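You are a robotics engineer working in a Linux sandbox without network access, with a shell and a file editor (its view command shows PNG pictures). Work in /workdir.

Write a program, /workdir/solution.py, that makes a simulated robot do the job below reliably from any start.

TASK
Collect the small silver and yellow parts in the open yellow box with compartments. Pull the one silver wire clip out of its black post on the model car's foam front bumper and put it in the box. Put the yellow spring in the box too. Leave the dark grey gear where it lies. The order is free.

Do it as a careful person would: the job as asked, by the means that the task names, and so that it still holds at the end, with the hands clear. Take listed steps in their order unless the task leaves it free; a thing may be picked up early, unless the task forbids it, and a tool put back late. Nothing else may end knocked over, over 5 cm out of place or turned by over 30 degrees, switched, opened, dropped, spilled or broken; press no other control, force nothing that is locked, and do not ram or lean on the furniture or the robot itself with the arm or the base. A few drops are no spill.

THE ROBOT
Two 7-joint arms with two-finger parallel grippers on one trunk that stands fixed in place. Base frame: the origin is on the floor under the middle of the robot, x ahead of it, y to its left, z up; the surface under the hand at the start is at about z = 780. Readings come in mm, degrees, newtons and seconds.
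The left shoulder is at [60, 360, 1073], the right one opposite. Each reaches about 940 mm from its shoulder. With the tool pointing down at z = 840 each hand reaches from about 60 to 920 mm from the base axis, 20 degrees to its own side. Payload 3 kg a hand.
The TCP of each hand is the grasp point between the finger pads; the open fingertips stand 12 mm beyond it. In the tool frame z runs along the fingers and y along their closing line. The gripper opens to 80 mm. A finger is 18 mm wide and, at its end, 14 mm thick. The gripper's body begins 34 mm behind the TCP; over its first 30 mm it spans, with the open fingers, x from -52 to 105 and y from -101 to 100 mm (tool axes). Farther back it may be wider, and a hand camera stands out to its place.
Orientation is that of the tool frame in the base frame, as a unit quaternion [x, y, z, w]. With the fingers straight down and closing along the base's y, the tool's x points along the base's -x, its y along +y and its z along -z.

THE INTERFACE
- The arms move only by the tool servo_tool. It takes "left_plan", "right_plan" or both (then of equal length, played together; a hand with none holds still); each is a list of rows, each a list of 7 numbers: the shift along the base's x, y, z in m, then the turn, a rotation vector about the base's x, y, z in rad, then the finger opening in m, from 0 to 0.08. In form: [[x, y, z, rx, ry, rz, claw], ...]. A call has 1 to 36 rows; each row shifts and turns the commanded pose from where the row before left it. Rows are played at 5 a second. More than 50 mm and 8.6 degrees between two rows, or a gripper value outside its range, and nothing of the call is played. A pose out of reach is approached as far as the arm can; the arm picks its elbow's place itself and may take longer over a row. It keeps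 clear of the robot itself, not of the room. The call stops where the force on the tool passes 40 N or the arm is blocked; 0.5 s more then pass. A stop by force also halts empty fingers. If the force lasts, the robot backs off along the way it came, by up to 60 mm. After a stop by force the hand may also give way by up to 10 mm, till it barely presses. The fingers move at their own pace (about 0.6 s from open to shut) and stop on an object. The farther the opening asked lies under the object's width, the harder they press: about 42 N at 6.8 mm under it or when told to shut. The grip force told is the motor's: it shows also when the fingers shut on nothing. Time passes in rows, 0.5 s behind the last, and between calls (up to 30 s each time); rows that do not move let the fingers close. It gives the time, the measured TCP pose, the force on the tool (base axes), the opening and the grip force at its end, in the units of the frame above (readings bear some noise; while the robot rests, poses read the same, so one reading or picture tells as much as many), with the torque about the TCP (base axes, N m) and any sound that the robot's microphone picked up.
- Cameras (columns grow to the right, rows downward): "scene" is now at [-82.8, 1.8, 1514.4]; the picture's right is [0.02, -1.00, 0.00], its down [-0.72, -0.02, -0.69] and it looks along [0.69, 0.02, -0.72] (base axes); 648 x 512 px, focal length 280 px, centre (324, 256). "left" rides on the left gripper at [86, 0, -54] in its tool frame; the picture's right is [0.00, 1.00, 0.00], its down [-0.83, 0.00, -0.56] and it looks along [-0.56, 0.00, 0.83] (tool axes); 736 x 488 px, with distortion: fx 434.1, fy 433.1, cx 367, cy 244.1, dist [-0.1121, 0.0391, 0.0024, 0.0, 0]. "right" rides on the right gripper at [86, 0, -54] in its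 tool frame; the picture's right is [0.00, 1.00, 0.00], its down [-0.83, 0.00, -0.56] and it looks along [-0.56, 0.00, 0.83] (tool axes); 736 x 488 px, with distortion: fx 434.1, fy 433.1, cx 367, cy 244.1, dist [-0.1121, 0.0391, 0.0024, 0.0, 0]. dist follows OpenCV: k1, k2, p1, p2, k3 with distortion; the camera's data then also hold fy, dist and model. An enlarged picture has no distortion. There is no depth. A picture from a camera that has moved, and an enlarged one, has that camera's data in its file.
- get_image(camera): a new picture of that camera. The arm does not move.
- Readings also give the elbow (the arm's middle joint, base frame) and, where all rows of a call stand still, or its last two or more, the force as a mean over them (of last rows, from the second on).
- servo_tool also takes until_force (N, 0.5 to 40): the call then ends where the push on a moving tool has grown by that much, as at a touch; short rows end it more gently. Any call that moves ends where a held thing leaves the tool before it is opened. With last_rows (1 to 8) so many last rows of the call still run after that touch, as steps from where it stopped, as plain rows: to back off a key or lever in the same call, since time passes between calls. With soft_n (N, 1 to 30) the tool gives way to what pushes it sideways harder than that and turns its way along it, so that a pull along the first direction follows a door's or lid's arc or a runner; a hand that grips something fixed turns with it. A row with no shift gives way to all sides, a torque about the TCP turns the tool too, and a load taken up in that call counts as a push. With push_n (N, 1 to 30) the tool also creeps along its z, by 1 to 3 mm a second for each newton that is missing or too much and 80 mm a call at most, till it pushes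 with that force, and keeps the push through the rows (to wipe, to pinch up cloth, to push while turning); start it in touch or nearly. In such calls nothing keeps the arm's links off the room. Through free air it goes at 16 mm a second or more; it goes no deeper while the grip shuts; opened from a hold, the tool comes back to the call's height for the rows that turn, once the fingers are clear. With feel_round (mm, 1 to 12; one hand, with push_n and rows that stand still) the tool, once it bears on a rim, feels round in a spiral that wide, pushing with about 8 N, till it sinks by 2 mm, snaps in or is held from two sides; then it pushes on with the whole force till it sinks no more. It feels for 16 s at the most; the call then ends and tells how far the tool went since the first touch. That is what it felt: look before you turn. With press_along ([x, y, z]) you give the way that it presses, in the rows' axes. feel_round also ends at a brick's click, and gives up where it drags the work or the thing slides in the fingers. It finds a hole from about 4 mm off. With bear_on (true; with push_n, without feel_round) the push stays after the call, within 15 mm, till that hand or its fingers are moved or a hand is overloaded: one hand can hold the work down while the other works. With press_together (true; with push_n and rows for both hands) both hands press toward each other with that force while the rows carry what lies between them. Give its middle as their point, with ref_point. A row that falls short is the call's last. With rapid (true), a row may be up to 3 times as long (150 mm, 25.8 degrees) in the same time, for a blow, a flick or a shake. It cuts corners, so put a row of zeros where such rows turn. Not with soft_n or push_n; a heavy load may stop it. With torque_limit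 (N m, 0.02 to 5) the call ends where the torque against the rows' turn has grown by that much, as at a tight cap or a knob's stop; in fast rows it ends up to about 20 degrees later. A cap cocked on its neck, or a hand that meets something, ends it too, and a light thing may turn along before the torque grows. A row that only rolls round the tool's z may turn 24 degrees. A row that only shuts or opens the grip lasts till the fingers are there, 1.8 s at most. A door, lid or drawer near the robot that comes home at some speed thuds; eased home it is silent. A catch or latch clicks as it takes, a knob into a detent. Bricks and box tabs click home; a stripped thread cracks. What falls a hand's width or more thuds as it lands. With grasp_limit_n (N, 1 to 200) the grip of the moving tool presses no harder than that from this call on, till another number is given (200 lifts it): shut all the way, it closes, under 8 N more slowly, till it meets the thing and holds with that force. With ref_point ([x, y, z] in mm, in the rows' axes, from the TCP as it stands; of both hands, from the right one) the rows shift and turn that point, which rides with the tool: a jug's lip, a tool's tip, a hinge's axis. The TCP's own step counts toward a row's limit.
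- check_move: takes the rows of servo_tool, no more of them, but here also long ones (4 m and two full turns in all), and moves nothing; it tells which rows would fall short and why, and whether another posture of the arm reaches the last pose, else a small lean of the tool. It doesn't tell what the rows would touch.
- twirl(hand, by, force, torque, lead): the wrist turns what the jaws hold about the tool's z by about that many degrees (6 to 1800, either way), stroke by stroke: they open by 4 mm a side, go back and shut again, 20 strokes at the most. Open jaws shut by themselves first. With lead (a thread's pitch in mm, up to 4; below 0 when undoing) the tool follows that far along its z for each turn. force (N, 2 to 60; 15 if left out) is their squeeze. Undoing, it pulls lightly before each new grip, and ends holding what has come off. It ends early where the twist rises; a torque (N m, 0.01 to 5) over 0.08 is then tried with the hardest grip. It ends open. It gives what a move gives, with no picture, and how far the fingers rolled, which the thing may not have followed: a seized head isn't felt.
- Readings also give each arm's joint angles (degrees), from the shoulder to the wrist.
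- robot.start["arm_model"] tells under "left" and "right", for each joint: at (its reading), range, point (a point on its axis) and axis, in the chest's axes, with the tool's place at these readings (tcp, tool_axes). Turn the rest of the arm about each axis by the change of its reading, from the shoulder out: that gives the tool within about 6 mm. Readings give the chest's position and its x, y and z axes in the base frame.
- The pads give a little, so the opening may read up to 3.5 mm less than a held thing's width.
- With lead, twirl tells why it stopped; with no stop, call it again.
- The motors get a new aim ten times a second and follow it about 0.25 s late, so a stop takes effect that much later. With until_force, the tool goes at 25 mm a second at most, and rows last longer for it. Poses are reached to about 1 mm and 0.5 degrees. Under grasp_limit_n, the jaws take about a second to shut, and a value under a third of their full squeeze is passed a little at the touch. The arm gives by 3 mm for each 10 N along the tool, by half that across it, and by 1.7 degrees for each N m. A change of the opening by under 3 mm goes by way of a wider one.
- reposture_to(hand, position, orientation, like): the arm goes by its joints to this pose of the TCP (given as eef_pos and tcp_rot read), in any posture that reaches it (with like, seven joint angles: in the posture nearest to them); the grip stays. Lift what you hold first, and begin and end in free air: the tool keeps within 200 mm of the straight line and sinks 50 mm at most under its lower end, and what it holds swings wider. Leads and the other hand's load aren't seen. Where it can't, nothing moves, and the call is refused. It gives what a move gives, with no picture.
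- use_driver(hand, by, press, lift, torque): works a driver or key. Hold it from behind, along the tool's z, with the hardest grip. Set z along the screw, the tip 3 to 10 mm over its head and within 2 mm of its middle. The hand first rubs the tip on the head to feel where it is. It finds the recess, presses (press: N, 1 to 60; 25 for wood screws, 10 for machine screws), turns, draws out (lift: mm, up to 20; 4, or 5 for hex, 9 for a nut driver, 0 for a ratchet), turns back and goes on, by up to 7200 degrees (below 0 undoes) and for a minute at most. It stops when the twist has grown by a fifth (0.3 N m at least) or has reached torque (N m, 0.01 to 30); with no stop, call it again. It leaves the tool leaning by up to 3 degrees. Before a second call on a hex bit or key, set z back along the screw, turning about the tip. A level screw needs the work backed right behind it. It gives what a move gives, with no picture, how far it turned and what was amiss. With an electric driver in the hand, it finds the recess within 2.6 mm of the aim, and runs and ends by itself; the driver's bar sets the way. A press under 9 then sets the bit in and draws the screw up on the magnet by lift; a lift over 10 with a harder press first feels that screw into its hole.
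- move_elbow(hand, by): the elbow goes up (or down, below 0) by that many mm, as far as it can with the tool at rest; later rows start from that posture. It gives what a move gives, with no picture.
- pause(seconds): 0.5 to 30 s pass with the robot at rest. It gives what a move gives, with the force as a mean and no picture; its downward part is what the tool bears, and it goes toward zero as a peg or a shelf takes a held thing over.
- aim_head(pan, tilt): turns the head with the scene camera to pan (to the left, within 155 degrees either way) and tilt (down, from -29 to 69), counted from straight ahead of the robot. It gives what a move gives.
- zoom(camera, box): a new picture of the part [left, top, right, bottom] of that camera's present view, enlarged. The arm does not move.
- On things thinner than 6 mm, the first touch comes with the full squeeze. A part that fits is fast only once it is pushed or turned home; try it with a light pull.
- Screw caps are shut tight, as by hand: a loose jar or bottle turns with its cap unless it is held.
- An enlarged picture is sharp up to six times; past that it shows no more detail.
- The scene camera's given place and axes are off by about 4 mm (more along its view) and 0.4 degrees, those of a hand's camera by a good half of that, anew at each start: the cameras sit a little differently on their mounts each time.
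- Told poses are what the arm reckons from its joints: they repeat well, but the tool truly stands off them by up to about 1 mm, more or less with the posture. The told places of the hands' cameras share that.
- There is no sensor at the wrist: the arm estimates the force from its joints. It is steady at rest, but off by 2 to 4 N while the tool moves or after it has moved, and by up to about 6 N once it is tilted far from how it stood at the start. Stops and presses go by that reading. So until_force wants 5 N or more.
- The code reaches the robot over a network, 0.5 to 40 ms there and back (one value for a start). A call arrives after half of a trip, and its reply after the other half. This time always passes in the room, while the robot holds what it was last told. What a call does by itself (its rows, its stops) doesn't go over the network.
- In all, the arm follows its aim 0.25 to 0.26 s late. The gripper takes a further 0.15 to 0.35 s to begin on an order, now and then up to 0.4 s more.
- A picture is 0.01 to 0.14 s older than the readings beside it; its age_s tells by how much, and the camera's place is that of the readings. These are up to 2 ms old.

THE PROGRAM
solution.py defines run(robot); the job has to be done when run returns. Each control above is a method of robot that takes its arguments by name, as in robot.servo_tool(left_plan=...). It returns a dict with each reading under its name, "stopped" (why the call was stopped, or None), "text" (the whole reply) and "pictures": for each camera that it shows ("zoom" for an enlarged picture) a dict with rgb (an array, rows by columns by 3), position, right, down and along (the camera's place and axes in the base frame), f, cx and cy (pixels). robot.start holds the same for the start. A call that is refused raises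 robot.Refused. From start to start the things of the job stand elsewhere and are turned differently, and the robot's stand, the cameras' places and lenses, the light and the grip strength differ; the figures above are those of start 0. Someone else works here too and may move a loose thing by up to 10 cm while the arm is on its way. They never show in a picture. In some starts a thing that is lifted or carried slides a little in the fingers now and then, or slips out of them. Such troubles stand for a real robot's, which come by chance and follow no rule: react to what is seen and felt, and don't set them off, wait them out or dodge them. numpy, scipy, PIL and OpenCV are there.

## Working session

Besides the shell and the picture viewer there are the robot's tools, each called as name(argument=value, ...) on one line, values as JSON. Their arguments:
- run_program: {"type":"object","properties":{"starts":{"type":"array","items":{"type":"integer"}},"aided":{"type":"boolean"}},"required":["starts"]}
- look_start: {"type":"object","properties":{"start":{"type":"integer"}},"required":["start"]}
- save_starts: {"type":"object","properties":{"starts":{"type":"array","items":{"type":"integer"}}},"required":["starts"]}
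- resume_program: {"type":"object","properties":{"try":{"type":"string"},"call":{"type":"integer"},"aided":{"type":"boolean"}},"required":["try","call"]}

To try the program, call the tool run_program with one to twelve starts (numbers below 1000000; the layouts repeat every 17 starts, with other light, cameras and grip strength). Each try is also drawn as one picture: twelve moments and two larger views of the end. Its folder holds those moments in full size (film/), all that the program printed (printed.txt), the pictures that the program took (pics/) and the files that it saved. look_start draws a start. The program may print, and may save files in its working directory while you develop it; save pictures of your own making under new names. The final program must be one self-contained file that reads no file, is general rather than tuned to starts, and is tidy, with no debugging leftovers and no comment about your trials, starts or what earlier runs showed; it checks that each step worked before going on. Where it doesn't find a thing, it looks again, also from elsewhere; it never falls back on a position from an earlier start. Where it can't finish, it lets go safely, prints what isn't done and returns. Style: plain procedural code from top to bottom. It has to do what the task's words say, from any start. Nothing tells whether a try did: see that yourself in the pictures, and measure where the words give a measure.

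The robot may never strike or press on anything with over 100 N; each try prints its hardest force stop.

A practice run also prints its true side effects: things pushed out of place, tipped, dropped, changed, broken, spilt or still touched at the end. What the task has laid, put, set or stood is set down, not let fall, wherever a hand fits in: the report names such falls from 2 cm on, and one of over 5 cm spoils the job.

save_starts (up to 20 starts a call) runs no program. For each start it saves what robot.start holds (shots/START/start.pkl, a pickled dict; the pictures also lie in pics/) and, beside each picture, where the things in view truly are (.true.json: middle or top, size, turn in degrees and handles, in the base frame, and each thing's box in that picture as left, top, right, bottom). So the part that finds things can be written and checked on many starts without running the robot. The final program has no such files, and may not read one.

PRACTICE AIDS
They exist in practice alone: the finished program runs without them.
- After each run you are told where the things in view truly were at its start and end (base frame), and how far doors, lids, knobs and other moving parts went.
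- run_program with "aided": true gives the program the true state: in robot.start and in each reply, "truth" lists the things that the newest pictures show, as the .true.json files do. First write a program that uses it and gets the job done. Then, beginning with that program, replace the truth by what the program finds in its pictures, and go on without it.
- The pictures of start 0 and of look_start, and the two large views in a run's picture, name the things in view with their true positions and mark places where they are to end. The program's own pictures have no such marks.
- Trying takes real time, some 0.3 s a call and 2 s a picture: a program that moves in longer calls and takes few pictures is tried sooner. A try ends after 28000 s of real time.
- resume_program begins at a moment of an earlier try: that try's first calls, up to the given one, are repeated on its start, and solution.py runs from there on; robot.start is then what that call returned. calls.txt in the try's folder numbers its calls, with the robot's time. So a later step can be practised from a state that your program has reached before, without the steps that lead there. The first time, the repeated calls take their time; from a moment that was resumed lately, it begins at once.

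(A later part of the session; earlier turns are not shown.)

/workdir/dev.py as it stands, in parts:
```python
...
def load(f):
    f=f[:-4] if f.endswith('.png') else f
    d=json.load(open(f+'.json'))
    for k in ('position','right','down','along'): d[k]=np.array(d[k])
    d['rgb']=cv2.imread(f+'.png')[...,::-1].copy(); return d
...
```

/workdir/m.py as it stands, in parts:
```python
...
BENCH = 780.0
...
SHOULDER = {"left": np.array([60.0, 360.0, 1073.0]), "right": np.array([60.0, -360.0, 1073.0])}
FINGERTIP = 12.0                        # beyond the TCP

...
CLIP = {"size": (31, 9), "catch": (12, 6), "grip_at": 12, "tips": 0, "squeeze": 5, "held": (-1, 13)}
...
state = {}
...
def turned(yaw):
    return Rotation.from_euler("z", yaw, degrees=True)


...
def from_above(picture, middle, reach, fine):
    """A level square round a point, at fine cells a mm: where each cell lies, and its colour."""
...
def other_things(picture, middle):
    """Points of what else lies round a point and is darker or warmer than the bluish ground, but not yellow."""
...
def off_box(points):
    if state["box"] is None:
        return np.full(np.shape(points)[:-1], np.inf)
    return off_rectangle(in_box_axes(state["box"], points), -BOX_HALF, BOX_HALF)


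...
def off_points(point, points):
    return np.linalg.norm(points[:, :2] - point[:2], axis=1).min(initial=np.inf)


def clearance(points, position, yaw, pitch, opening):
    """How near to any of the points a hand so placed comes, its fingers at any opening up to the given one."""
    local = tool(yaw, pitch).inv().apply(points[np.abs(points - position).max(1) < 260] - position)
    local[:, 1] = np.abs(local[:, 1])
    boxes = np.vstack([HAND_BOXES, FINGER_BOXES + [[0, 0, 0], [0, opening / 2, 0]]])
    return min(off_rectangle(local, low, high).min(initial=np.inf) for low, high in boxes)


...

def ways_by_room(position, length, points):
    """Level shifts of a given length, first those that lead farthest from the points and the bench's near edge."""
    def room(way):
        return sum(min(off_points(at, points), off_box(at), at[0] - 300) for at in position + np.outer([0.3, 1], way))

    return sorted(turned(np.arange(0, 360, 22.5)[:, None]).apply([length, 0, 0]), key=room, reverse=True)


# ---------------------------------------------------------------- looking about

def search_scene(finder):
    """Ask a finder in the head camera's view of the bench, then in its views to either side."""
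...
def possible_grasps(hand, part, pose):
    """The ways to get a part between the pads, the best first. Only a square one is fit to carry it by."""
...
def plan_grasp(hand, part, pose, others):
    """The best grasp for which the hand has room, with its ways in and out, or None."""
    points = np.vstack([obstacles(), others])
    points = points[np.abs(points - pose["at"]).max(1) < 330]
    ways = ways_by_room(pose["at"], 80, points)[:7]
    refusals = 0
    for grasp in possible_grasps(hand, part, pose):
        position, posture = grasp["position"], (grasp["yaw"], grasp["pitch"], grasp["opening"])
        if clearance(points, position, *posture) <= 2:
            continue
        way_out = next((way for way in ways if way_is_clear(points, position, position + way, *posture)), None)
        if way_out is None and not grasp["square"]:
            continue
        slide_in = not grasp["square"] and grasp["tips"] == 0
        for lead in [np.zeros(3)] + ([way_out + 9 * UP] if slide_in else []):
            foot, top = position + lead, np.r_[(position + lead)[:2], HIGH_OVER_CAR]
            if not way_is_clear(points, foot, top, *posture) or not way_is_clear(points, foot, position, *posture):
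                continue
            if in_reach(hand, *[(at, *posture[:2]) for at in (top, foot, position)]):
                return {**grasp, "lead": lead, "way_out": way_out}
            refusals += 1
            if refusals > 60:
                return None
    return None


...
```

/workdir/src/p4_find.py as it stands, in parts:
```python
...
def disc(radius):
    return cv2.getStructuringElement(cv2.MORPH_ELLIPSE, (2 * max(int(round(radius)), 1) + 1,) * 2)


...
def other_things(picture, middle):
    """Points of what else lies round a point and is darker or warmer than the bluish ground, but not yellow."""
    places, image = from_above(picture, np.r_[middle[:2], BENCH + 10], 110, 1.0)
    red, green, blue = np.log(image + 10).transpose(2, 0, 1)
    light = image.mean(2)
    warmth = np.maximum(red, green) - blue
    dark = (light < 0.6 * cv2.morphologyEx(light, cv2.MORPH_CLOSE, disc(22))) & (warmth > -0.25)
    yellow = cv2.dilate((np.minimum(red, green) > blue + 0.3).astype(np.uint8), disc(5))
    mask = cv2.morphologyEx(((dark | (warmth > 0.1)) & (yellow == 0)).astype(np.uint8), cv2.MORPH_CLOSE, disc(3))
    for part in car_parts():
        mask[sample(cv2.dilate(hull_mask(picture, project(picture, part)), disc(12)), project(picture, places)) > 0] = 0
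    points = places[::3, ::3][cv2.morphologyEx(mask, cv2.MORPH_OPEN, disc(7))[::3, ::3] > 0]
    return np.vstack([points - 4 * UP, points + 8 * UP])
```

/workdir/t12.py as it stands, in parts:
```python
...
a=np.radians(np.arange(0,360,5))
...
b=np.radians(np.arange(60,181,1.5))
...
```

View /workdir/runs/034_start19/film.png

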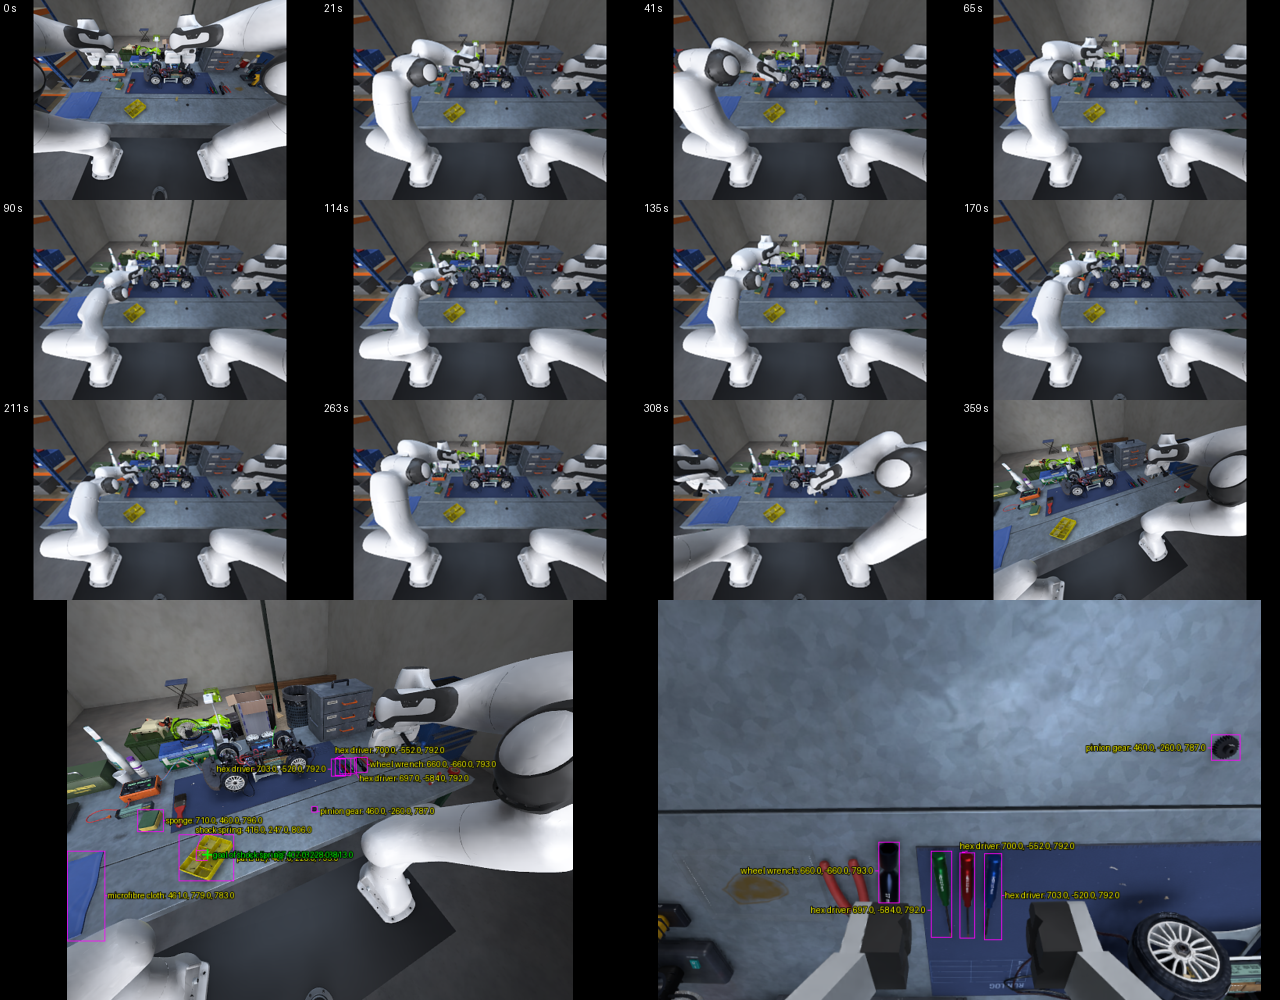

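```bash
cd /workdir && grep -v "check left\|^  look \|find_box\|look_into" runs/034_start19/log.txt | sed -n 62,110p | cut -c1-200; cat e_rec.py; echo; grep -v "check left\|^  look \|find_box\|look_into" runs/034_start28/log.txt | grep "plan_grasp\|clip_on_bench -> {\|left the\|lower_into\|in_box\|spring_on_bench -> {" | cut -c1-220
```

```text
#130 t108.6 l n1 [862.1, 284.4, 847.4] F [2.1, 1.6, -0.4] w 22.7 0.0 q7 -85.0   
#131 t111.5 l n12 [861.3, 284.8, 800.2] F [1.4, 0.2, -1.3] w 22.7 0.1 q7 -86.3   
#132 t113.9 l n8 [862.5, 285.2, 797.9] F [2.6, -0.8, -2.2] w 22.7 0.1 q7 -87.0 stopped in row 8 (left hand): the force on the tool changed by as much as was asked; the commanded pose now lies on the r
#133 t116.6 l n5 [862.4, 285.3, 798.0] F [2.3, 0.1, -2.5] w 0.4 37.1 q7 -87.0   
#134 t117.3 l n1 [862.3, 285.1, 801.1] F [1.1, 0.0, -3.4] w 0.4 37.1 q7 -86.2   
#135 t118.4 l n16 [870.1, 285.1, 801.8] F [1.0, -0.3, -2.0] w 0.4 37.5 q7 -85.9  ['left hand out of reach, approached as far as the arm can: row 3 (row 3: the arm is stretched; short by 7.0 mm and 0.0
#136 t119.1 l n15 [870.2, 285.2, 802.0] F [0.9, -0.8, -1.9] w 0.4 36.8 q7 -85.9  ['left hand out of reach, approached as far as the arm can: row 1 (row 1: the arm is stretched; short by 5.0 mm and 0.0
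#137 t121.0 l n5 [870.2, 285.2, 802.0] F [0.8, -0.6, -2.0] w 20.2 0.1 q7 -85.9   
#138 t123.1 l n8 [871.0, 285.3, 874.3] F [1.9, -0.7, -3.2] w 20.2 0.1 q7 -84.7   
#142 t127.0 l n17 [793.0, 285.7, 1003.9] F [-0.3, -0.3, -1.6] w 20.2 0.1 q7 1.0   
  match_clip -> [(0.85, ([872.8, 277.9]), (96.0), (9.0)), (0.36, ([796. , 366.3]), (24.0), (-3.0)), (0.35, ([764.4, 317.5]), (198.0), (-3.0))] 1.1s
  match_clip -> [(0.96, ([870.4, 278.3]), (96.0), (9.0))] 0.1s
  clip_on_bench -> {'at': ([870.4, 278.3, 783. ]), 'yaw': (96.0), 'high_at': (9.0), 'match': (0.9622001647949219)} 4.5s
#150 t131.4 l n2 [844.1, 281.5, 1007.1] F [-1.0, 1.5, 0.3] w 20.2 0.1 q7 0.6   
  plan_grasp -> {'position': ([855.2, 288.7, 795. ]), 'yaw': (-83.99999999999997), 'pitch': 0, 'opening': (51.0), 'square': False, 'kind': (180, 0), 'tips': 0, 'lead': ([0., 0., 0.]), 'way_out': ([73.
#192 t135.1 l n5 [843.5, 281.2, 1006.8] F [-0.8, 0.9, -0.1] w 51.1 0.1 q7 0.7   
#193 t138.8 l n16 [855.2, 289.1, 875.1] F [1.1, 0.7, 0.2] w 51.1 0.1 q7 -75.2   
#194 t139.7 l n2 [855.1, 288.5, 844.8] F [1.4, 1.3, 1.0] w 51.1 0.0 q7 -75.1   
#195 t142.6 l n12 [854.9, 289.1, 799.8] F [-0.2, 1.6, 0.5] w 51.1 0.1 q7 -75.7   
#196 t144.8 l n9 [855.5, 289.2, 795.4] F [0.1, 1.5, -0.5] w 51.1 0.2 q7 -76.0 stopped in row 8 (left hand): the force on the tool changed by as much as was asked; the commanded pose now lies on the ro
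#197 t149.9 l n5 [855.5, 289.1, 795.4] F [1.2, 1.5, -1.5] w 0.4 36.8 q7 -76.0   
#198 t150.6 l n1 [855.4, 288.2, 799.8] F [0.7, 1.3, -2.4] w 0.4 36.9 q7 -75.3   
#199 t151.5 l n17 [861.3, 292.0, 798.8] F [0.1, -0.3, -1.2] w 0.4 36.9 q7 -77.1  ['left hand out of reach, approached as far as the arm can: row 2 (row 2: the arm is stretched; short by 3.0 mm and 0.0
#200 t152.2 l n15 [861.1, 291.8, 798.9] F [0.0, 0.6, -1.7] w 0.4 37.1 q7 -77.1  ['left hand out of reach, approached as far as the arm can: row 1 (row 1: the arm is stretched; short by 5.0 mm and 0.0 
#201 t154.1 l n5 [861.1, 291.8, 798.9] F [-0.5, 0.5, -1.5] w 20.2 0.1 q7 -77.1   
#202 t156.2 l n8 [861.1, 292.5, 875.5] F [1.2, -0.2, -1.3] w 20.2 0.0 q7 -76.8   
#206 t159.9 l n16 [793.3, 302.0, 1003.9] F [-0.2, 2.1, -2.6] w 20.2 0.0 q7 -1.1   
  match_clip -> [(0.93, ([865.2, 268.4]), (96.0), (9.0)), (0.36, ([760.4, 369.2]), (18.0), (-3.0)), (0.36, ([802.8, 320. ]), (348.0), (9.0))] 0.8s
  match_clip -> [(0.96, ([863.6, 269.2]), (96.0), (9.0))] 0.0s
  clip_on_bench -> {'at': ([863.6, 269.2, 783. ]), 'yaw': (96.0), 'high_at': (9.0), 'match': (0.9645562171936035)} 4.0s
#214 t163.8 l n2 [837.5, 272.8, 1006.2] F [-0.9, 1.6, -0.2] w 20.2 0.0 q7 -0.2   
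  plan_grasp -> {'position': ([855.1, 280.8, 795. ]), 'yaw': (-53.99999999999994), 'pitch': 0, 'opening': (37.29422863405995), 'square': False, 'kind': (210, 0), 'tips': 0, 'lead': ([0., 0., 0.]), 'wa
#252 t167.2 l n5 [837.3, 272.5, 1006.2] F [-0.5, 1.2, -0.5] w 37.4 0.0 q7 -0.2   
#253 t169.7 l n10 [855.3, 280.9, 875.0] F [4.1, -0.1, 0.5] w 37.4 0.1 q7 -47.1   
#254 t170.6 l n2 [854.7, 280.9, 845.0] F [3.4, 1.0, -0.1] w 37.4 0.1 q7 -46.9   
#255 t173.5 l n12 [855.2, 281.0, 799.3] F [0.9, 0.9, -1.4] w 37.4 0.1 q7 -47.0   
#256 t175.9 l n9 [855.3, 280.8, 795.4] F [1.0, 1.0, -1.0] w 37.4 0.0 q7 -46.9 stopped in row 9 (left hand): the force on the tool changed by as much as was asked; the commanded pose now lies on the ro
#257 t179.8 l n5 [855.4, 281.0, 795.5] F [1.8, 1.3, -1.1] w 0.4 24.4 q7 -46.9   
#258 t180.5 l n1 [855.2, 280.9, 798.8] F [0.7, 1.3, -1.5] w 0.4 24.9 q7 -46.8   
#259 t181.4 l n16 [860.5, 283.8, 799.1] F [-1.3, 0.2, -1.6] w 0.4 24.3 q7 -47.9  ['left hand out of reach, approached as far as the arm can: row 2 (row 2: the arm is stretched; short by 3.0 mm and 0.0
#260 t182.1 l n15 [860.7, 283.9, 799.3] F [-1.3, 0.6, -2.0] w 0.4 24.1 q7 -47.9  ['left hand out of reach, approached as far as the arm can: row 1 (row 1: the arm is stretched; short by 5.0 mm and 0.0
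#261 t183.8 l n5 [860.7, 283.9, 799.2] F [-1.4, 0.8, -2.0] w 20.5 0.1 q7 -47.9   
#262 t185.9 l n8 [861.3, 283.7, 875.4] F [-1.5, -1.0, -2.8] w 20.5 0.1 q7 -48.2   
#266 t188.4 l n10 [792.4, 294.1, 1003.6] F [0.9, -0.8, -3.6] w 20.5 0.0 q7 -1.8   
  match_clip -> [(0.93, ([873.2, 268.7]), (126.0), (9.0)), (0.36, ([806.4, 337.5]), (12.0), (-3.0)), (0.31, ([762.8, 317.1]), (198.0), (-3.0))] 0.9s
  match_clip -> [(0.96, ([871.2, 269.5]), (126.0), (9.0))] 0.1s
  clip_on_bench -> {'at': ([871.2, 269.5, 783. ]), 'yaw': (126.0), 'high_at': (9.0), 'match': (0.9641175270080566)} 4.1s
#274 t192.8 l n2 [844.4, 273.7, 1006.2] F [2.4, -0.5, -0.5] w 20.5 0.1 q7 -1.2   
  plan_grasp -> {'position': ([869.1, 274.9, 797.1]), 'yaw': (-68.99999999999997), 'pitch': 22, 'opening': (30.716722834779766), 'square': False, 'kind': (165, 22), 'tips': 0, 'lead': ([0., 0., 0.]), 
def true_of(name):
    return np.array(_T[name][0])
def lay(hand, rng):
    hub = state["car"]["hub"]; car = car_points()
    for _ in range(2000):
        at = hub + [rng.uniform(-50, 90), rng.uniform(90, 250), rng.uniform(-50, 30)]
        yaw, pitch = rng.uniform(-90, 30), rng.choice([0, 22])
        lead = np.array([-50, 60, 0.])
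        if not 4 < off_points(at, car) < 135 or (at[0] > hub[0] and at[1] < hub[1] + 110): continue
        if not way_is_clear(car, at, at + lead, yaw, pitch, 30) or not way_is_clear(car, at + lead, at + lead + 150 * UP, yaw, pitch, 30): continue
        if not in_reach(hand, (at + lead, yaw, pitch), (at, yaw, pitch)): continue
        travel(hand, at + lead, yaw, pitch); move(hand, at, yaw, pitch, 15)
        set_fingers(hand, 20); state["last_seen"] = tool_pose(hand)[0]
        move(hand, at + lead, yaw, pitch, 15)
        return
def run(robot):
    get_ready(robot); state["car"] = search_scene(find_car); look_into_box()
    rng = np.random.default_rng(int(abs(state["box"][0]) * 1000))
    state["tried"] = []; hand = "left"; load = clip_from_post(); hub = state["car"]["hub"]
    bumper = np.r_[(hub + [50, 90, 0])[:2], BUMPER_TOP]
    for k in range(5):
        kind = 'laid'
        state["last_seen"] = tool_pose(hand)[0]
        if load and holds(hand, load): lay(hand, rng)
        else: kind = 'slipped'
        look_down(hand, np.r_[state["last_seen"][:2], BENCH], 110)
        _p('CASE', kind, true_of('body clip') - hub * [1, 1, 0], _T['body clip'][1:3], 'offcar', round(off_points(true_of('body clip'), car_points())))
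        for n in range(7):
            pose = search_bench(clip_on_bench, state["last_seen"], [bumper])
            if pose is None: _p('RES not found'); return
            err = pose['at'] - true_of('body clip')
            hand = take_hand(pose["at"], state["box"]); _G[0] = None; load = pick_up(hand, CLIP, pose, clip_on_bench)
            _p('RES', err[:2], round(pose['match'], 2), hand, _G[0], load is not None, true_of('body clip') - hub * [1, 1, 0], _T['body clip'][1:3])
            if load is not None: break
            if _G[0] is None and n > 1: return
        else: return
    put_in_box(hand, load); _p('RES in box', seen_in_box(clip_in_box), true_of('body clip'))
_G = [None]; _close_on = close_on
def close_on(hand, part, grasp):
    _close_on(hand, part, grasp); _G[0] = (grasp['kind'], round(grasp['opening']), 'lead' * int(grasp['lead'].any()), 'gap', gap(hand), 'dz', round(tool_pose(hand)[0][2] - grasp['position'][2], 1))

#34 t44.9 l n22 [571.4, 241.2, 878.1] F [-0.3, 0.3, 0.5] w 0.0 17.3 q7 23.8 stopped in row 1 (left hand): the held thing left the tool; the commanded pose is now the measured one  
  lower_into_box -> False 2.0s
  clip_in_box -> False 4.4s
  clip_in_box -> False 8.9s
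  clip_on_bench -> {'at': ([632.6, 191.6, 783. ]), 'yaw': (258.0), 'high_at': (9.0), 'match': (0.9701802134513855)} 4.7s
  plan_grasp -> {'position': ([635.8, 181.7, 795. ]), 'yaw': (-72.00000000000007), 'pitch': 0, 'opening': (37.29422863405995), 'square': False, 'kind': (30, 0), 'tips': 0, 'lead': ([0., 0., 0.]), 'way_out': ([ 0., 80.,  
  clip_on_bench -> {'at': ([631.8, 273.1, 783. ]), 'yaw': (294.0), 'high_at': (9.0), 'match': (0.9777458906173706)} 4.4s
  plan_grasp -> {'position': ([636.7, 262.1, 795. ]), 'yaw': (-66.00000000000003), 'pitch': 0, 'opening': (23.0), 'square': True, 'kind': (0, 0), 'tips': 0, 'lead': ([0., 0., 0.]), 'way_out': ([-30.6, -73.9,   0. ])} 0.4
  clip_on_bench -> {'at': ([632.2, 273.5, 783. ]), 'yaw': (294.0), 'high_at': (9.0), 'match': (0.9705687761306763)} 3.2s
  plan_grasp -> {'position': ([637.1, 262.5, 795. ]), 'yaw': (-66.00000000000003), 'pitch': 0, 'opening': (23.0), 'square': True, 'kind': (0, 0), 'tips': 0, 'lead': ([0., 0., 0.]), 'way_out': ([-30.6, -73.9,   0. ])} 0.5
  clip_on_bench -> {'at': ([632.2, 273.5, 783. ]), 'yaw': (294.0), 'high_at': (9.0), 'match': (0.9662904739379883)} 2.5s
  plan_grasp -> {'position': ([637.1, 262.5, 795. ]), 'yaw': (-66.00000000000006), 'pitch': 0, 'opening': (23.0), 'square': True, 'kind': (0, 0), 'tips': 0, 'lead': ([0., 0., 0.]), 'way_out': ([-30.6, -73.9,   0. ])} 0.4
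  lower_into_box -> True 21.8s
  clip_in_box -> True 4.4s
  spring_in_box -> False 0.0s
  spring_in_box -> False 0.0s
  spring_on_bench -> {'at': ([ 519.4, -160.6,  780. ]), 'yaw': None, 'high_at': 0, 'match': (1.0)} 0.1s
  plan_grasp -> {'position': ([ 519.4, -160.6,  823. ]), 'yaw': (-48.569926644187376), 'pitch': 0, 'opening': np.int64(36), 'square': True, 'kind': (0, 0), 'tips': 31, 'lead': ([0., 0., 0.]), 'way_out': ([ 0., 80.,  0.])
  spring_on_bench -> {'at': ([ 519.4, -159.9,  780. ]), 'yaw': None, 'high_at': 0, 'match': (1.0)} 0.1s
  plan_grasp -> {'position': ([ 519.4, -159.9,  823. ]), 'yaw': (-48.5346983458941), 'pitch': 0, 'opening': np.int64(36), 'square': True, 'kind': (0, 0), 'tips': 31, 'lead': ([0., 0., 0.]), 'way_out': ([ 0., 80.,  0.])} 
  spring_on_bench -> {'at': ([ 519.8, -160.2,  780. ]), 'yaw': None, 'high_at': 0, 'match': (1.0)} 0.1s
  plan_grasp -> {'position': ([ 519.8, -160.2,  823. ]), 'yaw': (-48.525572645120775), 'pitch': 0, 'opening': np.int64(36), 'square': True, 'kind': (0, 0), 'tips': 31, 'lead': ([0., 0., 0.]), 'way_out': ([ 0., 80.,  0.])
  lower_into_box -> True 27.7s
  spring_in_box -> True 0.0s
```

```bash
cd /workdir && python3 - <<'E'
p='src/p5_task.py'
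s=open(p).read()
old=s[s.index('def ways_by_room'):s.index('# ---------------------------------------------------------------- looking about')]
new='''def ways_by_room(position, length, points):
    """Level shifts of a given length, first those that lead to room, well on the bench and well within reach."""
    def room(at):
        stretch = off_points(at, np.array(list(SHOULDER.values())))
        return min(off_points(at, points), off_box(at), at[0] - 300, ARM_REACH - stretch)

    ways = turned(np.arange(0, 360, 22.5)[:, None]).apply([length, 0, 0])
    return sorted(ways, key=lambda way: room(position + 0.3 * way) + room(position + way), reverse=True)


'''
s=s.replace(old,new)
s=s.replace('''    refusals = 0
    for grasp in possible_grasps(hand, part, pose):
        position, posture = grasp["position"], (grasp["yaw"], grasp["pitch"], grasp["opening"])
        if clearance(points, position, *posture) <= 2:
''','''    out_of_reach = []
    for grasp in possible_grasps(hand, part, pose):
        position, posture = grasp["position"], (grasp["yaw"], grasp["pitch"], grasp["opening"])
        if out_of_reach.count(grasp["kind"]) > 2 or clearance(points, position, *posture) <= 2:
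''')
s=s.replace('''            refusals += 1
            if refusals > 60:
                return None
''','''            out_of_reach.append(grasp["kind"])
''')
open(p,'w').write(s)
p='src/p1_head.py'
s=open(p).read()
s=s.replace('''FINGERTIP = 12.0 ''','''ARM_REACH = 800.0                       # from the shoulder, level, with the fingers down on the bench
FINGERTIP = 12.0 ''')
open(p,'w').write(s)
E
./build.sh; cat > t19.py <<'E'
import dev,m,numpy as np,glob,cv2,pickle,sys
from m import *
q=pickle.load(open('runs/034_start19/look066.pkl','rb')); q['rgb']=cv2.imdecode(q['rgb'],1)[...,::-1].copy()
m.state.update(car=q['car'],box=q['box'],tried=[])
m.in_reach=lambda *a:True
pose={'at':np.array([815.6,296.3,783]),'yaw':126,'high_at':9}
o=other_things(q,pose['at'])
print(m.plan_grasp('left',CLIP,pose,o))
places, image = from_above(q, np.r_[pose['at'][:2], BENCH + 5], 120, 2.0)
v=image.astype(np.uint8).copy()
for p in o:
    i,j=(2*(p[:2]-places[0,0,:2])).astype(int); v[i,j]=(0,255,255)
cv2.imwrite('v/a.png',v[::-1,::-1,::-1])
E
python3 t19.py
```

```text
{'position': array([815.67591473, 296.77930676, 795.        ]), 'yaw': np.float64(-99.0), 'pitch': 0, 'opening': np.float64(42.2842712474619), 'square': np.False_, 'kind': (135, 0), 'tips': 0, 'lead': array([0., 0., 0.]), 'way_out': array([-73.9103626 , -30.61467459,   0.        ])}
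```

View /workdir/v/a.png

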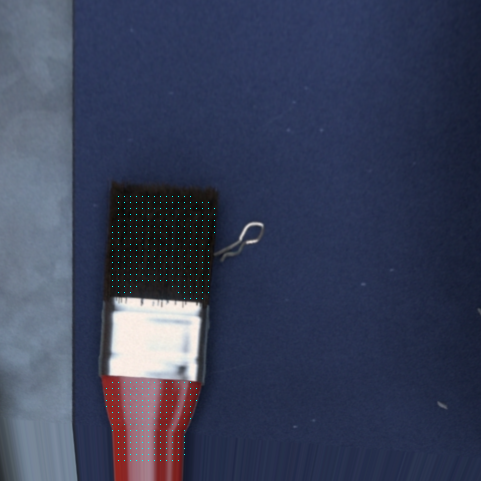

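```bash
cd /workdir && python3 - <<'E'
p='src/p4_find.py'
s=open(p).read()
s=s.replace('''    points = places[::3, ::3][cv2.morphologyEx(mask, cv2.MORPH_OPEN, disc(7))[::3, ::3] > 0]
''','''    mask = cv2.morphologyEx(cv2.morphologyEx(mask, cv2.MORPH_OPEN, disc(7)), cv2.MORPH_CLOSE, disc(26))
    points = places[::3, ::3][mask[::3, ::3] > 0]
''')
open(p,'w').write(s)
E
./build.sh; python3 t19.py; cp v/a.png v/b.png; python3 t18.py; python3 -c "
import cv2,numpy as np
a=cv2.imread('v/a.png');b=cv2.imread('v/b.png');b=cv2.resize(b,(241,241));a[-241:,-241*2:-241]=b;cv2.imwrite('v/a.png',a)"; ./mk.sh e_rec.py
```

```text
{'position': array([815.67591473, 296.77930676, 795.        ]), 'yaw': np.float64(-99.0), 'pitch': 0, 'opening': np.float64(42.2842712474619), 'square': np.False_, 'kind': (135, 0), 'tips': 0, 'lead': array([0., 0., 0.]), 'way_out': array([-73.9103626 , -30.61467459,   0.        ])}
18
```

View /workdir/v/a.png

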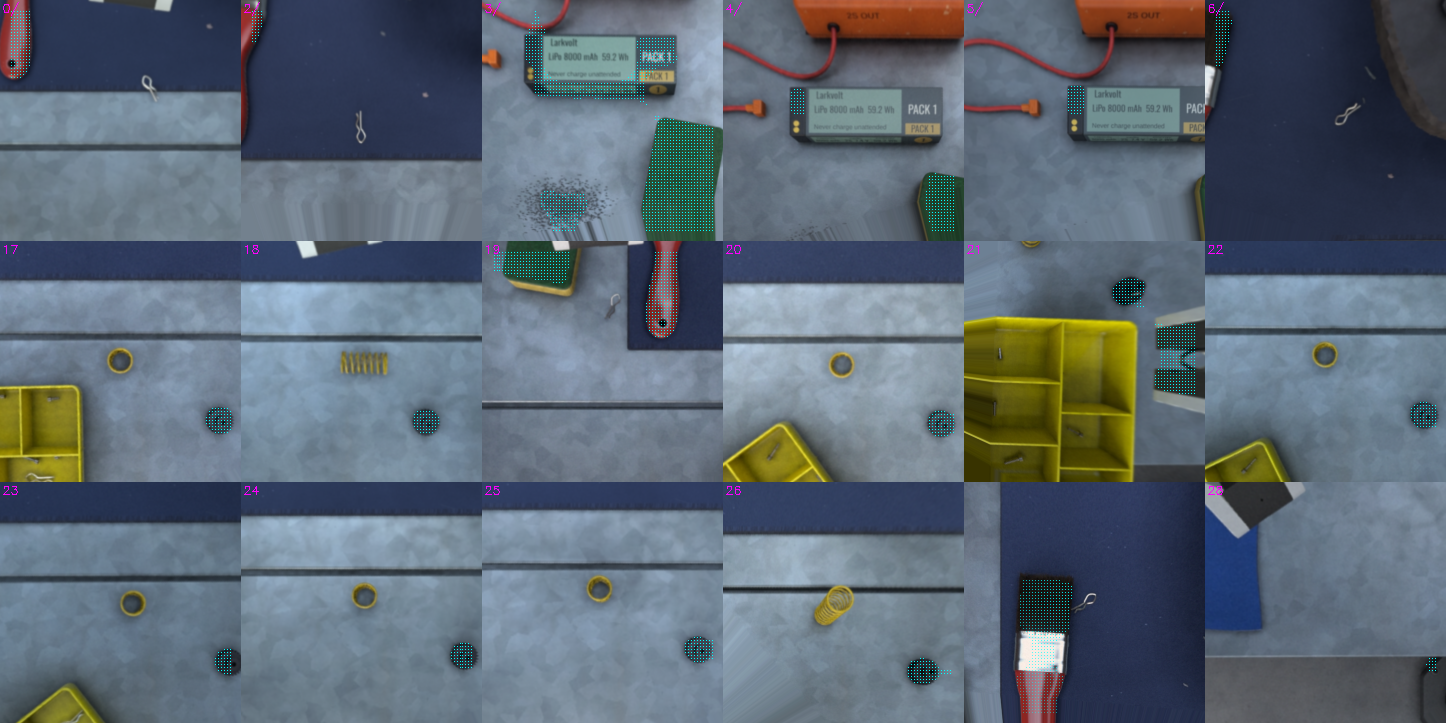

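run_program(starts=[19,21,24,26], aided=true)

```text
start 19: the program ran to its end; ended at 362 s after 313 calls; force stops 0; side effects: none; picture: runs/035_start19/film.png
truly, at the start (base frame, mm): front left body pad middle [790.0, 137.0, 922.0], turned to -0.0 degrees (shut -12.0, open 12.0); body clip middle [786.0, 137.0, 912.0], turned -90.0 degrees; parts tray middle [407.0, 228.0, 795.0], turned -42.0 degrees; shock spring middle [520.0, -160.0, 802.0], turned -90.0 degrees; rear left wheel nut middle [700.0, -276.0, 880.0], turned -90.0 degrees; rear left wheel hub middle [711.0, -276.0, 880.0], turned to 0.0 degrees (shut 0.0, open 360.0); rear left body pad middle [750.0, -334.0, 955.0], turned to -0.0 degrees (shut -12.0, open 12.0); rear left wheel middle [722.0, -276.0, 880.0], turned -90.0 degrees; rear left tyre warmer middle [721.0, -276.0, 879.0], turned -90.0 degrees; front left wheel nut middle [700.0, 54.0, 880.0], turned -90.0 degrees; black battery plug middle [788.0, -104.0, 888.0], turned -90.0 degrees; front left wheel hub middle [712.0, 54.0, 880.0], turned to -0.0 degrees (shut 0.0, open 360.0); front left wheel middle [722.0, 54.0, 880.0], turned -90.0 degrees; motor fan rotor middle [779.0, -50.0, 876.0], turned to 0.0 degrees (shut 0.0, open 360.0); front left tyre warmer middle [722.0, 54.0, 879.0], turned -90.0 degrees; front left steering knuckle middle [732.0, 54.0, 882.0], turned to 0.0 degrees (shut -18.0, open 18.0)
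truly, at the end (base frame, mm): front left body pad middle [790.0, 137.0, 922.0], turned to 1.0 degrees (shut -12.0, open 12.0); body clip middle [599.0, 238.0, 784.0], turned -12.0 degrees; parts tray middle [407.0, 228.0, 795.0], turned -42.0 degrees; shock spring middle [520.0, -160.0, 802.0], turned -90.0 degrees; socket screw middle [477.0, 232.0, 786.0], turned -37.0 degrees; dusting brush middle [730.0, 340.0, 791.0], turned -4.0 degrees; front left wheel nut middle [700.0, 54.0, 880.0], turned -90.0 degrees; plastic shaving middle [776.0, 171.0, 784.0], turned -140.0 degrees; front left wheel hub middle [712.0, 54.0, 880.0], turned to -0.0 degrees (shut 0.0, open 360.0); front left wheel middle [722.0, 54.0, 880.0], turned -90.0 degrees; front left tyre warmer middle [721.0, 54.0, 879.0], turned -90.0 degrees; front left steering knuckle middle [732.0, 54.0, 882.0], turned to 0.0 degrees (shut -18.0, open 18.0); sponge middle [710.0, 460.0, 796.0]; middle body pad middle [851.0, 49.0, 943.0], turned to -0.0 degrees (shut -4.0, open 44.0); motor fan rotor middle [779.0, -50.0, 876.0], turned to -0.0 degrees (shut 0.0, open 360.0); front left warmer lead middle [841.0, -19.0, 787.0]
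truly, parts that move: front left body pad turns from -12 (shut) to 12 (open) degrees: -0 at the start, -0 to 1 on the way, 1 at the end; rear left wheel hub turns from 0 (shut) to 360 (open) degrees: 0 at the start, 0 to 0 on the way, 0 at the end; rear left body pad turns from -12 (shut) to 12 (open) degrees: -0 at the start, -0 to -0 on the way, -0 at the end; front left wheel hub turns from 0 (shut) to 360 (open) degrees: -0 at the start, -0 to -0 on the way, -0 at the end; motor fan rotor turns from 0 (shut) to 360 (open) degrees: 0 at the start, 0 to 0 on the way, -0 at the end; front left steering knuckle turns from -18 (shut) to 18 (open) degrees: 0 at the start, 0 to 0 on the way, 0 at the end; middle body pad turns from -4 (shut) to 44 (open) degrees: -0 at the start, -0 to -0 on the way, -0 at the end; car power button slides from 0 (shut) to 2 (open) mm: -0 at the start, -0 to -0 on the way, -0 at the end

start 21: the program ran to its end; ended at 498 s after 429 calls; force stops 0; side effects: none; picture: runs/035_start21/film.png
truly, at the start (base frame, mm): front left body pad middle [790.0, 187.0, 922.0], turned to -0.0 degrees (shut -12.0, open 12.0); body clip middle [786.0, 187.0, 912.0], turned -90.0 degrees; parts tray middle [344.0, -124.0, 795.0], turned -2.0 degrees; shock spring middle [520.0, -110.0, 802.0], turned -90.0 degrees; rear left body pad middle [750.0, -284.0, 955.0], turned to -0.0 degrees (shut -12.0, open 12.0); rear left wheel nut middle [700.0, -226.0, 880.0], turned -90.0 degrees; front left wheel nut middle [700.0, 104.0, 880.0], turned -90.0 degrees; rear left wheel hub middle [712.0, -226.0, 880.0], turned to 0.0 degrees (shut 0.0, open 360.0); rear left wheel middle [722.0, -226.0, 880.0], turned -90.0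 degrees; front left wheel hub middle [712.0, 104.0, 880.0], turned to -0.0 degrees (shut 0.0, open 360.0); rear left tyre warmer middle [721.0, -226.0, 879.0], turned -90.0 degrees; front left wheel middle [722.0, 104.0, 880.0], turned -90.0 degrees; front left tyre warmer middle [722.0, 104.0, 879.0], turned -90.0 degrees; front left steering knuckle middle [732.0, 104.0, 882.0], turned to 0.0 degrees (shut -18.0, open 18.0); leaf crumb middle [671.0, 200.0, 784.0], turned -112.0 degrees; dusting brush middle [730.0, 390.0, 791.0], turned -4.0 degrees
truly, at the end (base frame, mm): front left body pad middle [790.0, 187.0, 922.0], turned to 0.0 degrees (shut -12.0, open 12.0); body clip middle [383.0, -156.0, 788.0], turned -2.0 degrees; parts tray middle [344.0, -124.0, 795.0], turned -2.0 degrees; shock spring middle [520.0, -110.0, 802.0], turned -90.0 degrees; socket screw middle [368.0, -135.0, 786.0], turned 159.0 degrees; socket screw middle [400.0, -134.0, 786.0], turned 14.0 degrees; pinion gear middle [460.0, -210.0, 787.0], turned -90.0 degrees; rear left wheel nut middle [700.0, -226.0, 880.0], turned -90.0 degrees; rear left wheel hub middle [712.0, -226.0, 880.0], turned to 0.0 degrees (shut 0.0, open 360.0); rear left wheel middle [722.0, -226.0, 880.0], turned -90.0 degrees; rear left tyre warmer middle [721.0, -226.0, 879.0], turned -90.0 degrees; hex driver middle [697.0, -534.0, 792.0], turned 4.0 degrees; hex driver middle [700.0, -502.0, 792.0], turned 1.0 degrees; wheel wrench middle [660.0, -610.0, 793.0], turned -6.0 degrees; hex driver middle [703.0, -470.0, 792.0], turned -2.0 degrees; front left wheel nut middle [700.0, 104.0, 880.0], turned -90.0 degrees
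truly, parts that move: front left body pad turns from -12 (shut) to 12 (open) degrees: -0 at the start, -0 to 0.2 on the way, 0 at the end; rear left body pad turns from -12 (shut) to 12 (open) degrees: -0 at the start, -0 to -0 on the way, -0 at the end; rear left wheel hub turns from 0 (shut) to 360 (open) degrees: 0 at the start, 0 to 0 on the way, 0 at the end; front left wheel hub turns from 0 (shut) to 360 (open) degrees: -0 at the start, -0 to -0 on the way, -0 at the end; front left steering knuckle turns from -18 (shut) to 18 (open) degrees: 0 at the start, 0 to 0 on the way, 0 at the end; left battery strap turns from 0 (shut) to 100 (open) degrees: -0 at the start, -0 to -0 on the way, -0 at the end; motor fan rotor turns from 0 (shut) to 360 (open) degrees: 0 at the start, 0 to 0 on the way, 0 at the end; middle body pad turns from -4 (shut) to 44 (open) degrees: -0 at the start, -0 to -0 on the way, -0 at the end

start 24: the program ran to its end; ended at 403 s after 369 calls; force stops 0; side effects: none; picture: runs/035_start24/film.png
truly, at the start (base frame, mm): front left body pad middle [790.0, 137.0, 922.0], turned to -0.0 degrees (shut -12.0, open 12.0); parts tray middle [471.0, 72.0, 795.0], turned -14.0 degrees; shock spring middle [520.0, -160.0, 802.0], turned -90.0 degrees; rear left wheel nut middle [700.0, -276.0, 880.0], turned -90.0 degrees; rear left wheel hub middle [711.0, -276.0, 880.0], turned to 0.0 degrees (shut 0.0, open 360.0); rear left wheel middle [722.0, -276.0, 880.0], turned -90.0 degrees; rear left tyre warmer middle [721.0, -276.0, 879.0], turned -90.0 degrees; left battery strap middle [803.0, -165.0, 881.0], turned to -0.0 degrees (shut 0.0, open 100.0); black battery plug middle [788.0, -104.0, 888.0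], turned -90.0 degrees; battery pack middle [803.0, -170.0, 867.0], turned -90.0 degrees; black battery lead middle [836.0, -81.0, 923.0]; motor fan rotor middle [779.0, -50.0, 876.0], turned to 0.0 degrees (shut 0.0, open 360.0); pinion gear middle [460.0, -260.0, 787.0], turned -90.0 degrees; leaf crumb middle [715.0, -246.0, 784.0], turned -112.0 degrees; dry grass stalk middle [647.0, -348.0, 784.0], turned -112.0 degrees; leaf crumb middle [721.0, -287.0, 784.0], turned -112.0 degrees
truly, at the end (base frame, mm): front left body pad middle [790.0, 137.0, 922.0], turned to -3.8 degrees (shut -12.0, open 12.0); body clip middle [505.0, 31.0, 788.0], turned -5.0 degrees; parts tray middle [471.0, 72.0, 795.0], turned -14.0 degrees; shock spring middle [520.0, -160.0, 802.0], turned -90.0 degrees; socket screw middle [492.0, 56.0, 786.0], turned 148.0 degrees; socket screw middle [524.0, 51.0, 786.0], turned 2.0 degrees; socket screw middle [531.0, 108.0, 786.0], turned -9.0 degrees; socket screw middle [477.0, 125.0, 786.0], turned 168.0 degrees; front left wheel nut middle [700.0, 54.0, 880.0], turned -90.0 degrees; front left wheel hub middle [712.0, 54.0, 880.0], turned to -0.0 degrees (shut 0.0, open 360.0); front left wheel middle [722.0, 54.0, 880.0], turned -90.0 degrees; front left tyre warmer middle [722.0, 54.0, 879.0], turned -90.0 degrees; front left steering knuckle middle [732.0, 54.0, 882.0], turned to 0.0 degrees (shut -18.0, open 18.0); motor fan rotor middle [779.0, -50.0, 876.0], turned to 0.0 degrees (shut 0.0, open 360.0); black battery plug middle [788.0, -104.0, 888.0], turned -90.0 degrees; black battery lead middle [836.0, -81.0, 923.0]
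truly, parts that move: front left body pad turns from -12 (shut) to 12 (open) degrees: -0 at the start, -3.8 to -0 on the way, -3.8 at the end; rear left wheel hub turns from 0 (shut) to 360 (open) degrees: 0 at the start, 0 to 0 on the way, 0 at the end; left battery strap turns from 0 (shut) to 100 (open) degrees: -0 at the start, -0 to -0 on the way, -0 at the end; motor fan rotor turns from 0 (shut) to 360 (open) degrees: 0 at the start, 0 to 0 on the way, 0 at the end; front left wheel hub turns from 0 (shut) to 360 (open) degrees: -0 at the start, -0 to -0 on the way, -0 at the end; front left steering knuckle turns from -18 (shut) to 18 (open) degrees: 0 at the start, 0 to 0 on the way, 0 at the end; front right body pad turns from -12 (shut) to 12 (open) degrees: -0 at the start, -0 to -0 on the way, -0 at the end; front right steering knuckle turns from -18 (shut) to 18 (open) degrees: -0 at the start, -0 to -0 on the way, -0 at the end

start 26: the program ran to its end; ended at 338 s after 288 calls; force stops 0; side effects: none; picture: runs/035_start26/film.png
truly, at the start (base frame, mm): front left body pad middle [740.0, 187.0, 922.0], turned to -0.0 degrees (shut -12.0, open 12.0); body clip middle [736.0, 187.0, 912.0], turned -90.0 degrees; parts tray middle [389.0, 305.0, 795.0], turned -29.0 degrees; shock spring middle [470.0, -110.0, 802.0], turned -90.0 degrees; front left wheel nut middle [650.0, 104.0, 880.0], turned -90.0 degrees; front left wheel hub middle [662.0, 104.0, 880.0], turned to -0.0 degrees (shut 0.0, open 360.0); front left wheel middle [672.0, 104.0, 880.0], turned -90.0 degrees; front left tyre warmer middle [672.0, 104.0, 879.0], turned -90.0 degrees; front left steering knuckle middle [682.0, 104.0, 882.0],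 turned to 0.0 degrees (shut -18.0, open 18.0); motor fan rotor middle [729.0, 0.0, 876.0], turned to 0.0 degrees (shut 0.0, open 360.0); black battery plug middle [738.0, -54.0, 888.0], turned -90.0 degrees; rear left wheel nut middle [650.0, -226.0, 880.0], turned -90.0 degrees; black battery lead middle [786.0, -31.0, 923.0]; rear left wheel hub middle [662.0, -226.0, 880.0], turned to 0.0 degrees (shut 0.0, open 360.0); rear left wheel middle [672.0, -226.0, 880.0], turned -90.0 degrees; left battery strap middle [753.0, -115.0, 881.0], turned to -0.0 degrees (shut 0.0, open 100.0)
truly, at the end (base frame, mm): front left body pad middle [740.0, 187.0, 922.0], turned to -0.7 degrees (shut -12.0, open 12.0); body clip middle [412.0, 264.0, 788.0], turned -38.0 degrees; parts tray middle [389.0, 305.0, 795.0], turned -29.0 degrees; shock spring middle [470.0, -110.0, 802.0], turned -90.0 degrees; socket screw middle [405.0, 284.0, 786.0], turned 132.0 degrees; socket screw middle [434.0, 271.0, 786.0], turned -14.0 degrees; socket screw middle [457.0, 324.0, 786.0], turned -25.0 degrees; socket screw middle [409.0, 355.0, 786.0], turned 152.0 degrees; front left wheel nut middle [650.0, 104.0, 880.0], turned -90.0 degrees; front left wheel hub middle [662.0, 104.0, 880.0], turned to -0.0 degrees (shut 0.0, open 360.0); front left wheel middle [672.0, 104.0, 880.0], turned -90.0 degrees; front left tyre warmer middle [672.0, 104.0, 879.0], turned -90.0 degrees; front left steering knuckle middle [682.0, 104.0, 882.0], turned to 0.0 degrees (shut -18.0, open 18.0); dusting brush middle [680.0, 390.0, 791.0], turned -4.0 degrees; hex driver middle [647.0, -534.0, 792.0], turned 4.0 degrees; sponge middle [660.0, 510.0, 796.0]
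truly, parts that move: front left body pad turns from -12 (shut) to 12 (open) degrees: -0 at the start, -0.7 to -0 on the way, -0.7 at the end; front left wheel hub turns from 0 (shut) to 360 (open) degrees: -0 at the start, -0 to -0 on the way, -0 at the end; front left steering knuckle turns from -18 (shut) to 18 (open) degrees: 0 at the start, 0 to 0 on the way, 0 at the end; motor fan rotor turns from 0 (shut) to 360 (open) degrees: 0 at the start, 0 to 0 on the way, -0 at the end; rear left wheel hub turns from 0 (shut) to 360 (open) degrees: 0 at the start, 0 to 0 on the way, 0 at the end; left battery strap turns from 0 (shut) to 100 (open) degrees: -0 at the start, -0 to -0 on the way, -0 at the end; rear left body pad turns from -12 (shut) to 12 (open) degrees: -0 at the start, -0 to -0 on the way, -0 at the end; middle body pad turns from -4 (shut) to 44 (open) degrees: -0 at the start, -0 to -0 on the way, -0 at the end
```

```bash
cd /workdir && for s in 19 21 24 26; do echo == $s; grep 'CASE\|RES\|left the tool' runs/035_start$s/log.txt | sed "s/np.int64//g; s/'//g; s/  */ /g" | cut -c1-170; done
```

```text
== 19
#34 t45.2 l n12 [638.2, 260.4, 876.4] F [0.2, -0.4, -0.2] w 0.0 28.9 q7 -14.4 stopped in row 8 (left hand): the held thing left the tool; the commanded pose is now the me
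CASE laid [-40.2 140. 784. ] (98.0, 81) offcar 62
RES [0.4 1.2] 0.95 left ((165, 0), 31, , gap, 0.0, dz, (0.5)) False [-70.2 219. 784. ] (94.0, 80)
RES [1.8 1.7] 0.86 left ((180, 0), 23, , gap, 0.4, dz, (0.5)) True [-60.2 227. 862. ] (115.0, 87)
CASE laid [-17.2 178. 787. ] (-34.0, 112) offcar 77
RES [-0.3 0.9] 0.97 left ((30, 0), 37, , gap, 0.4, dz, (0.4)) False [-100.2 183. 784. ] (-12.0, 95)
RES [3.1 0.3] 0.63 left None False [-100.2 183. 784. ] (-12.0, 95)
RES [3.1 0.3] 0.75 left None False [-100.2 183. 784. ] (-12.0, 95)
== 21
CASE laid [ 11. 208.8 787. ] (54.0, 112) offcar 92
RES [-0.9 -1. ] 0.95 left ((0, 0), 23, , gap, 1.1, dz, (0.8)) True [ 11. 207.8 866. ] (52.0, 108)
CASE laid [ 43. 233.8 787. ] (126.0, 112) offcar 106
RES [-1.1 -0.8] 0.93 left ((0, 0), 17, , gap, 17.6, dz, (15.3)) False [ 43. 233.8 787. ] (126.0, 112)
RES [-1.1 -0.4] 0.96 left ((180, 0), 23, , gap, 23.6, dz, (14.7)) False [ 43. 233.8 787. ] (126.0, 112)
RES [-1.1 -0.4] 0.96 left ((0, 0), 23, , gap, 22.6, dz, (12.7)) False [ 43. 233.8 787. ] (126.0, 112)
RES [-0.7 0. ] 0.95 left ((180, 0), 23, , gap, 0.6, dz, (0.9)) True [ 42. 234.8 866. ] (128.0, 111)
CASE laid [ 25. 156.8 784. ] (-63.0, 81) offcar 38
#257 t298.9 l n1 [723.4, 258.1, 801.5] F [0.4, -1.6, 1.0] w 1.1 2.4 q7 -19.3 stopped in row 1 (left hand): the held thing left the tool; the commanded pose is now the mea
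RES [-1.5 -1.3] 0.95 left ((315, 22), 42, lead, gap, 3.8, dz, (3.3)) False [ -8. 225.8 787. ] (100.0, 112)
RES [-1.4 -1.1] 0.96 left ((0, 0), 23, , gap, 0.8, dz, (0.6)) True [ -8. 225.8 866. ] (102.0, 111)
CASE laid [-14. 145.8 787. ] (61.0, 112) offcar 48
RES [-1. -0.8] 0.97 left ((0, 22), 23, lead, gap, 0.3, dz, (1.1)) False [-74. 211.8 787. ] (30.0, 112)
RES [-0.1 -1.9] 0.96 left ((0, 0), 23, , gap, 0.8, dz, (0.5)) True [-74. 211.8 866. ] (27.0, 108)
CASE laid [ 64. 237.8 787. ] (110.0, 112) offcar 105
RES [-1.1 -1.4] 0.96 left ((0, 0), 23, , gap, 0.1, dz, (0.5)) True [ 65. 236.8 866. ] (114.0, 107)
RES in box True [ 383. -156. 788.]
== 24
CASE laid [-49.5 135. 787. ] (-88.0, 112) offcar 67
RES [-0.8 -0.6] 0.97 left ((165, 0), 31, , gap, 0.4, dz, (0.2)) False [-79.5 208. 787. ] (-91.0, 112)
RES [-0.9 -0.7] 0.92 left ((180, 0), 23, , gap, 0.7, dz, (0.5)) True [-80.5 208. 866. ] (-90.0, 112)
CASE laid [ 81.5 167. 787. ] (-139.0, 112) offcar 33
RES [-0.4 -1.4] 0.97 left ((180, 22), 23, , gap, 0.7, dz, (0.7)) False [ 7.5 195. 787. ] (-138.0, 112)
RES [-0.7 -0.7] 0.97 left ((180, 0), 23, , gap, 1.1, dz, (0.6)) True [ 6.5 194. 866. ] (-132.0, 110)
CASE laid [-19.5 158. 787. ] (-161.0, 112) offcar 62
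RES [-0.1 -1.5] 0.96 left ((180, 0), 23, , gap, 0.4, dz, (0.5)) True [-19.5 158. 866. ] (-159.0, 108)
CASE laid [ 90.5 223. 787. ] (19.0, 112) offcar 87
RES [-0.6 -0.4] 0.96 left ((0, 0), 23, , gap, 0.4, dz, (0.6)) True [ 89.5 223. 866. ] (18.0, 110)
CASE laid [ 22.5 165. 787. ] (49.0, 112) offcar 47
RES [-0.4 -0.5] 0.97 left ((15, 22), 31, lead, gap, 0.0, dz, (0.7)) False [-52.5 196. 787. ] (66.0, 112)
RES [-0.4 -0. ] 0.97 left ((0, 0), 23, , gap, 0.4, dz, (0.5)) True [-52.5 196. 866. ] (67.0, 110)
RES in box True [505. 31. 788.]
== 26
CASE laid [ 20. 200.8 784. ] (-138.0, 81) offcar 81
RES [0.8 0.2] 0.96 left ((0, 0), 23, , gap, 0.0, dz, (0.3)) True [ 19. 200.8 864. ] (-137.0, 82)
CASE laid [-31. 231.8 784. ] (-131.0, 81) offcar 130
RES [ 0.6 -0.1] 0.97 left ((0, 0), 23, , gap, 0.7, dz, (0.6)) True [-33. 232.8 863. ] (-134.0, 81)
CASE laid [ 23. 157.8 787. ] (38.0, 112) offcar 40
RES [ 1.4 -0.6] 0.96 left ((15, 22), 59, lead, gap, 0.0, dz, (0.7)) False [-31. 228.8 787. ] (60.0, 112)
RES [0.2 0.2] 0.97 left ((0, 0), 23, , gap, 0.7, dz, (0.5)) True [-31. 229.8 866. ] (61.0, 111)
CASE laid [ 11. 242.8 784. ] (113.0, 81) offcar 123
RES [2.9 1.4] 0.9 left ((180, 0), 23, , gap, 0.0, dz, (0.3)) True [ 12. 240.8 867. ] (104.0, 83)
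CASE laid [ 9. 228.8 787. ] (135.0, 112) offcar 111
RES [-0.1 0.1] 0.96 left ((0, 0), 23, , gap, 0.7, dz, (0.9)) True [ 8. 228.8 866. ] (136.0, 111)
RES in box True [412. 264. 788.]
```

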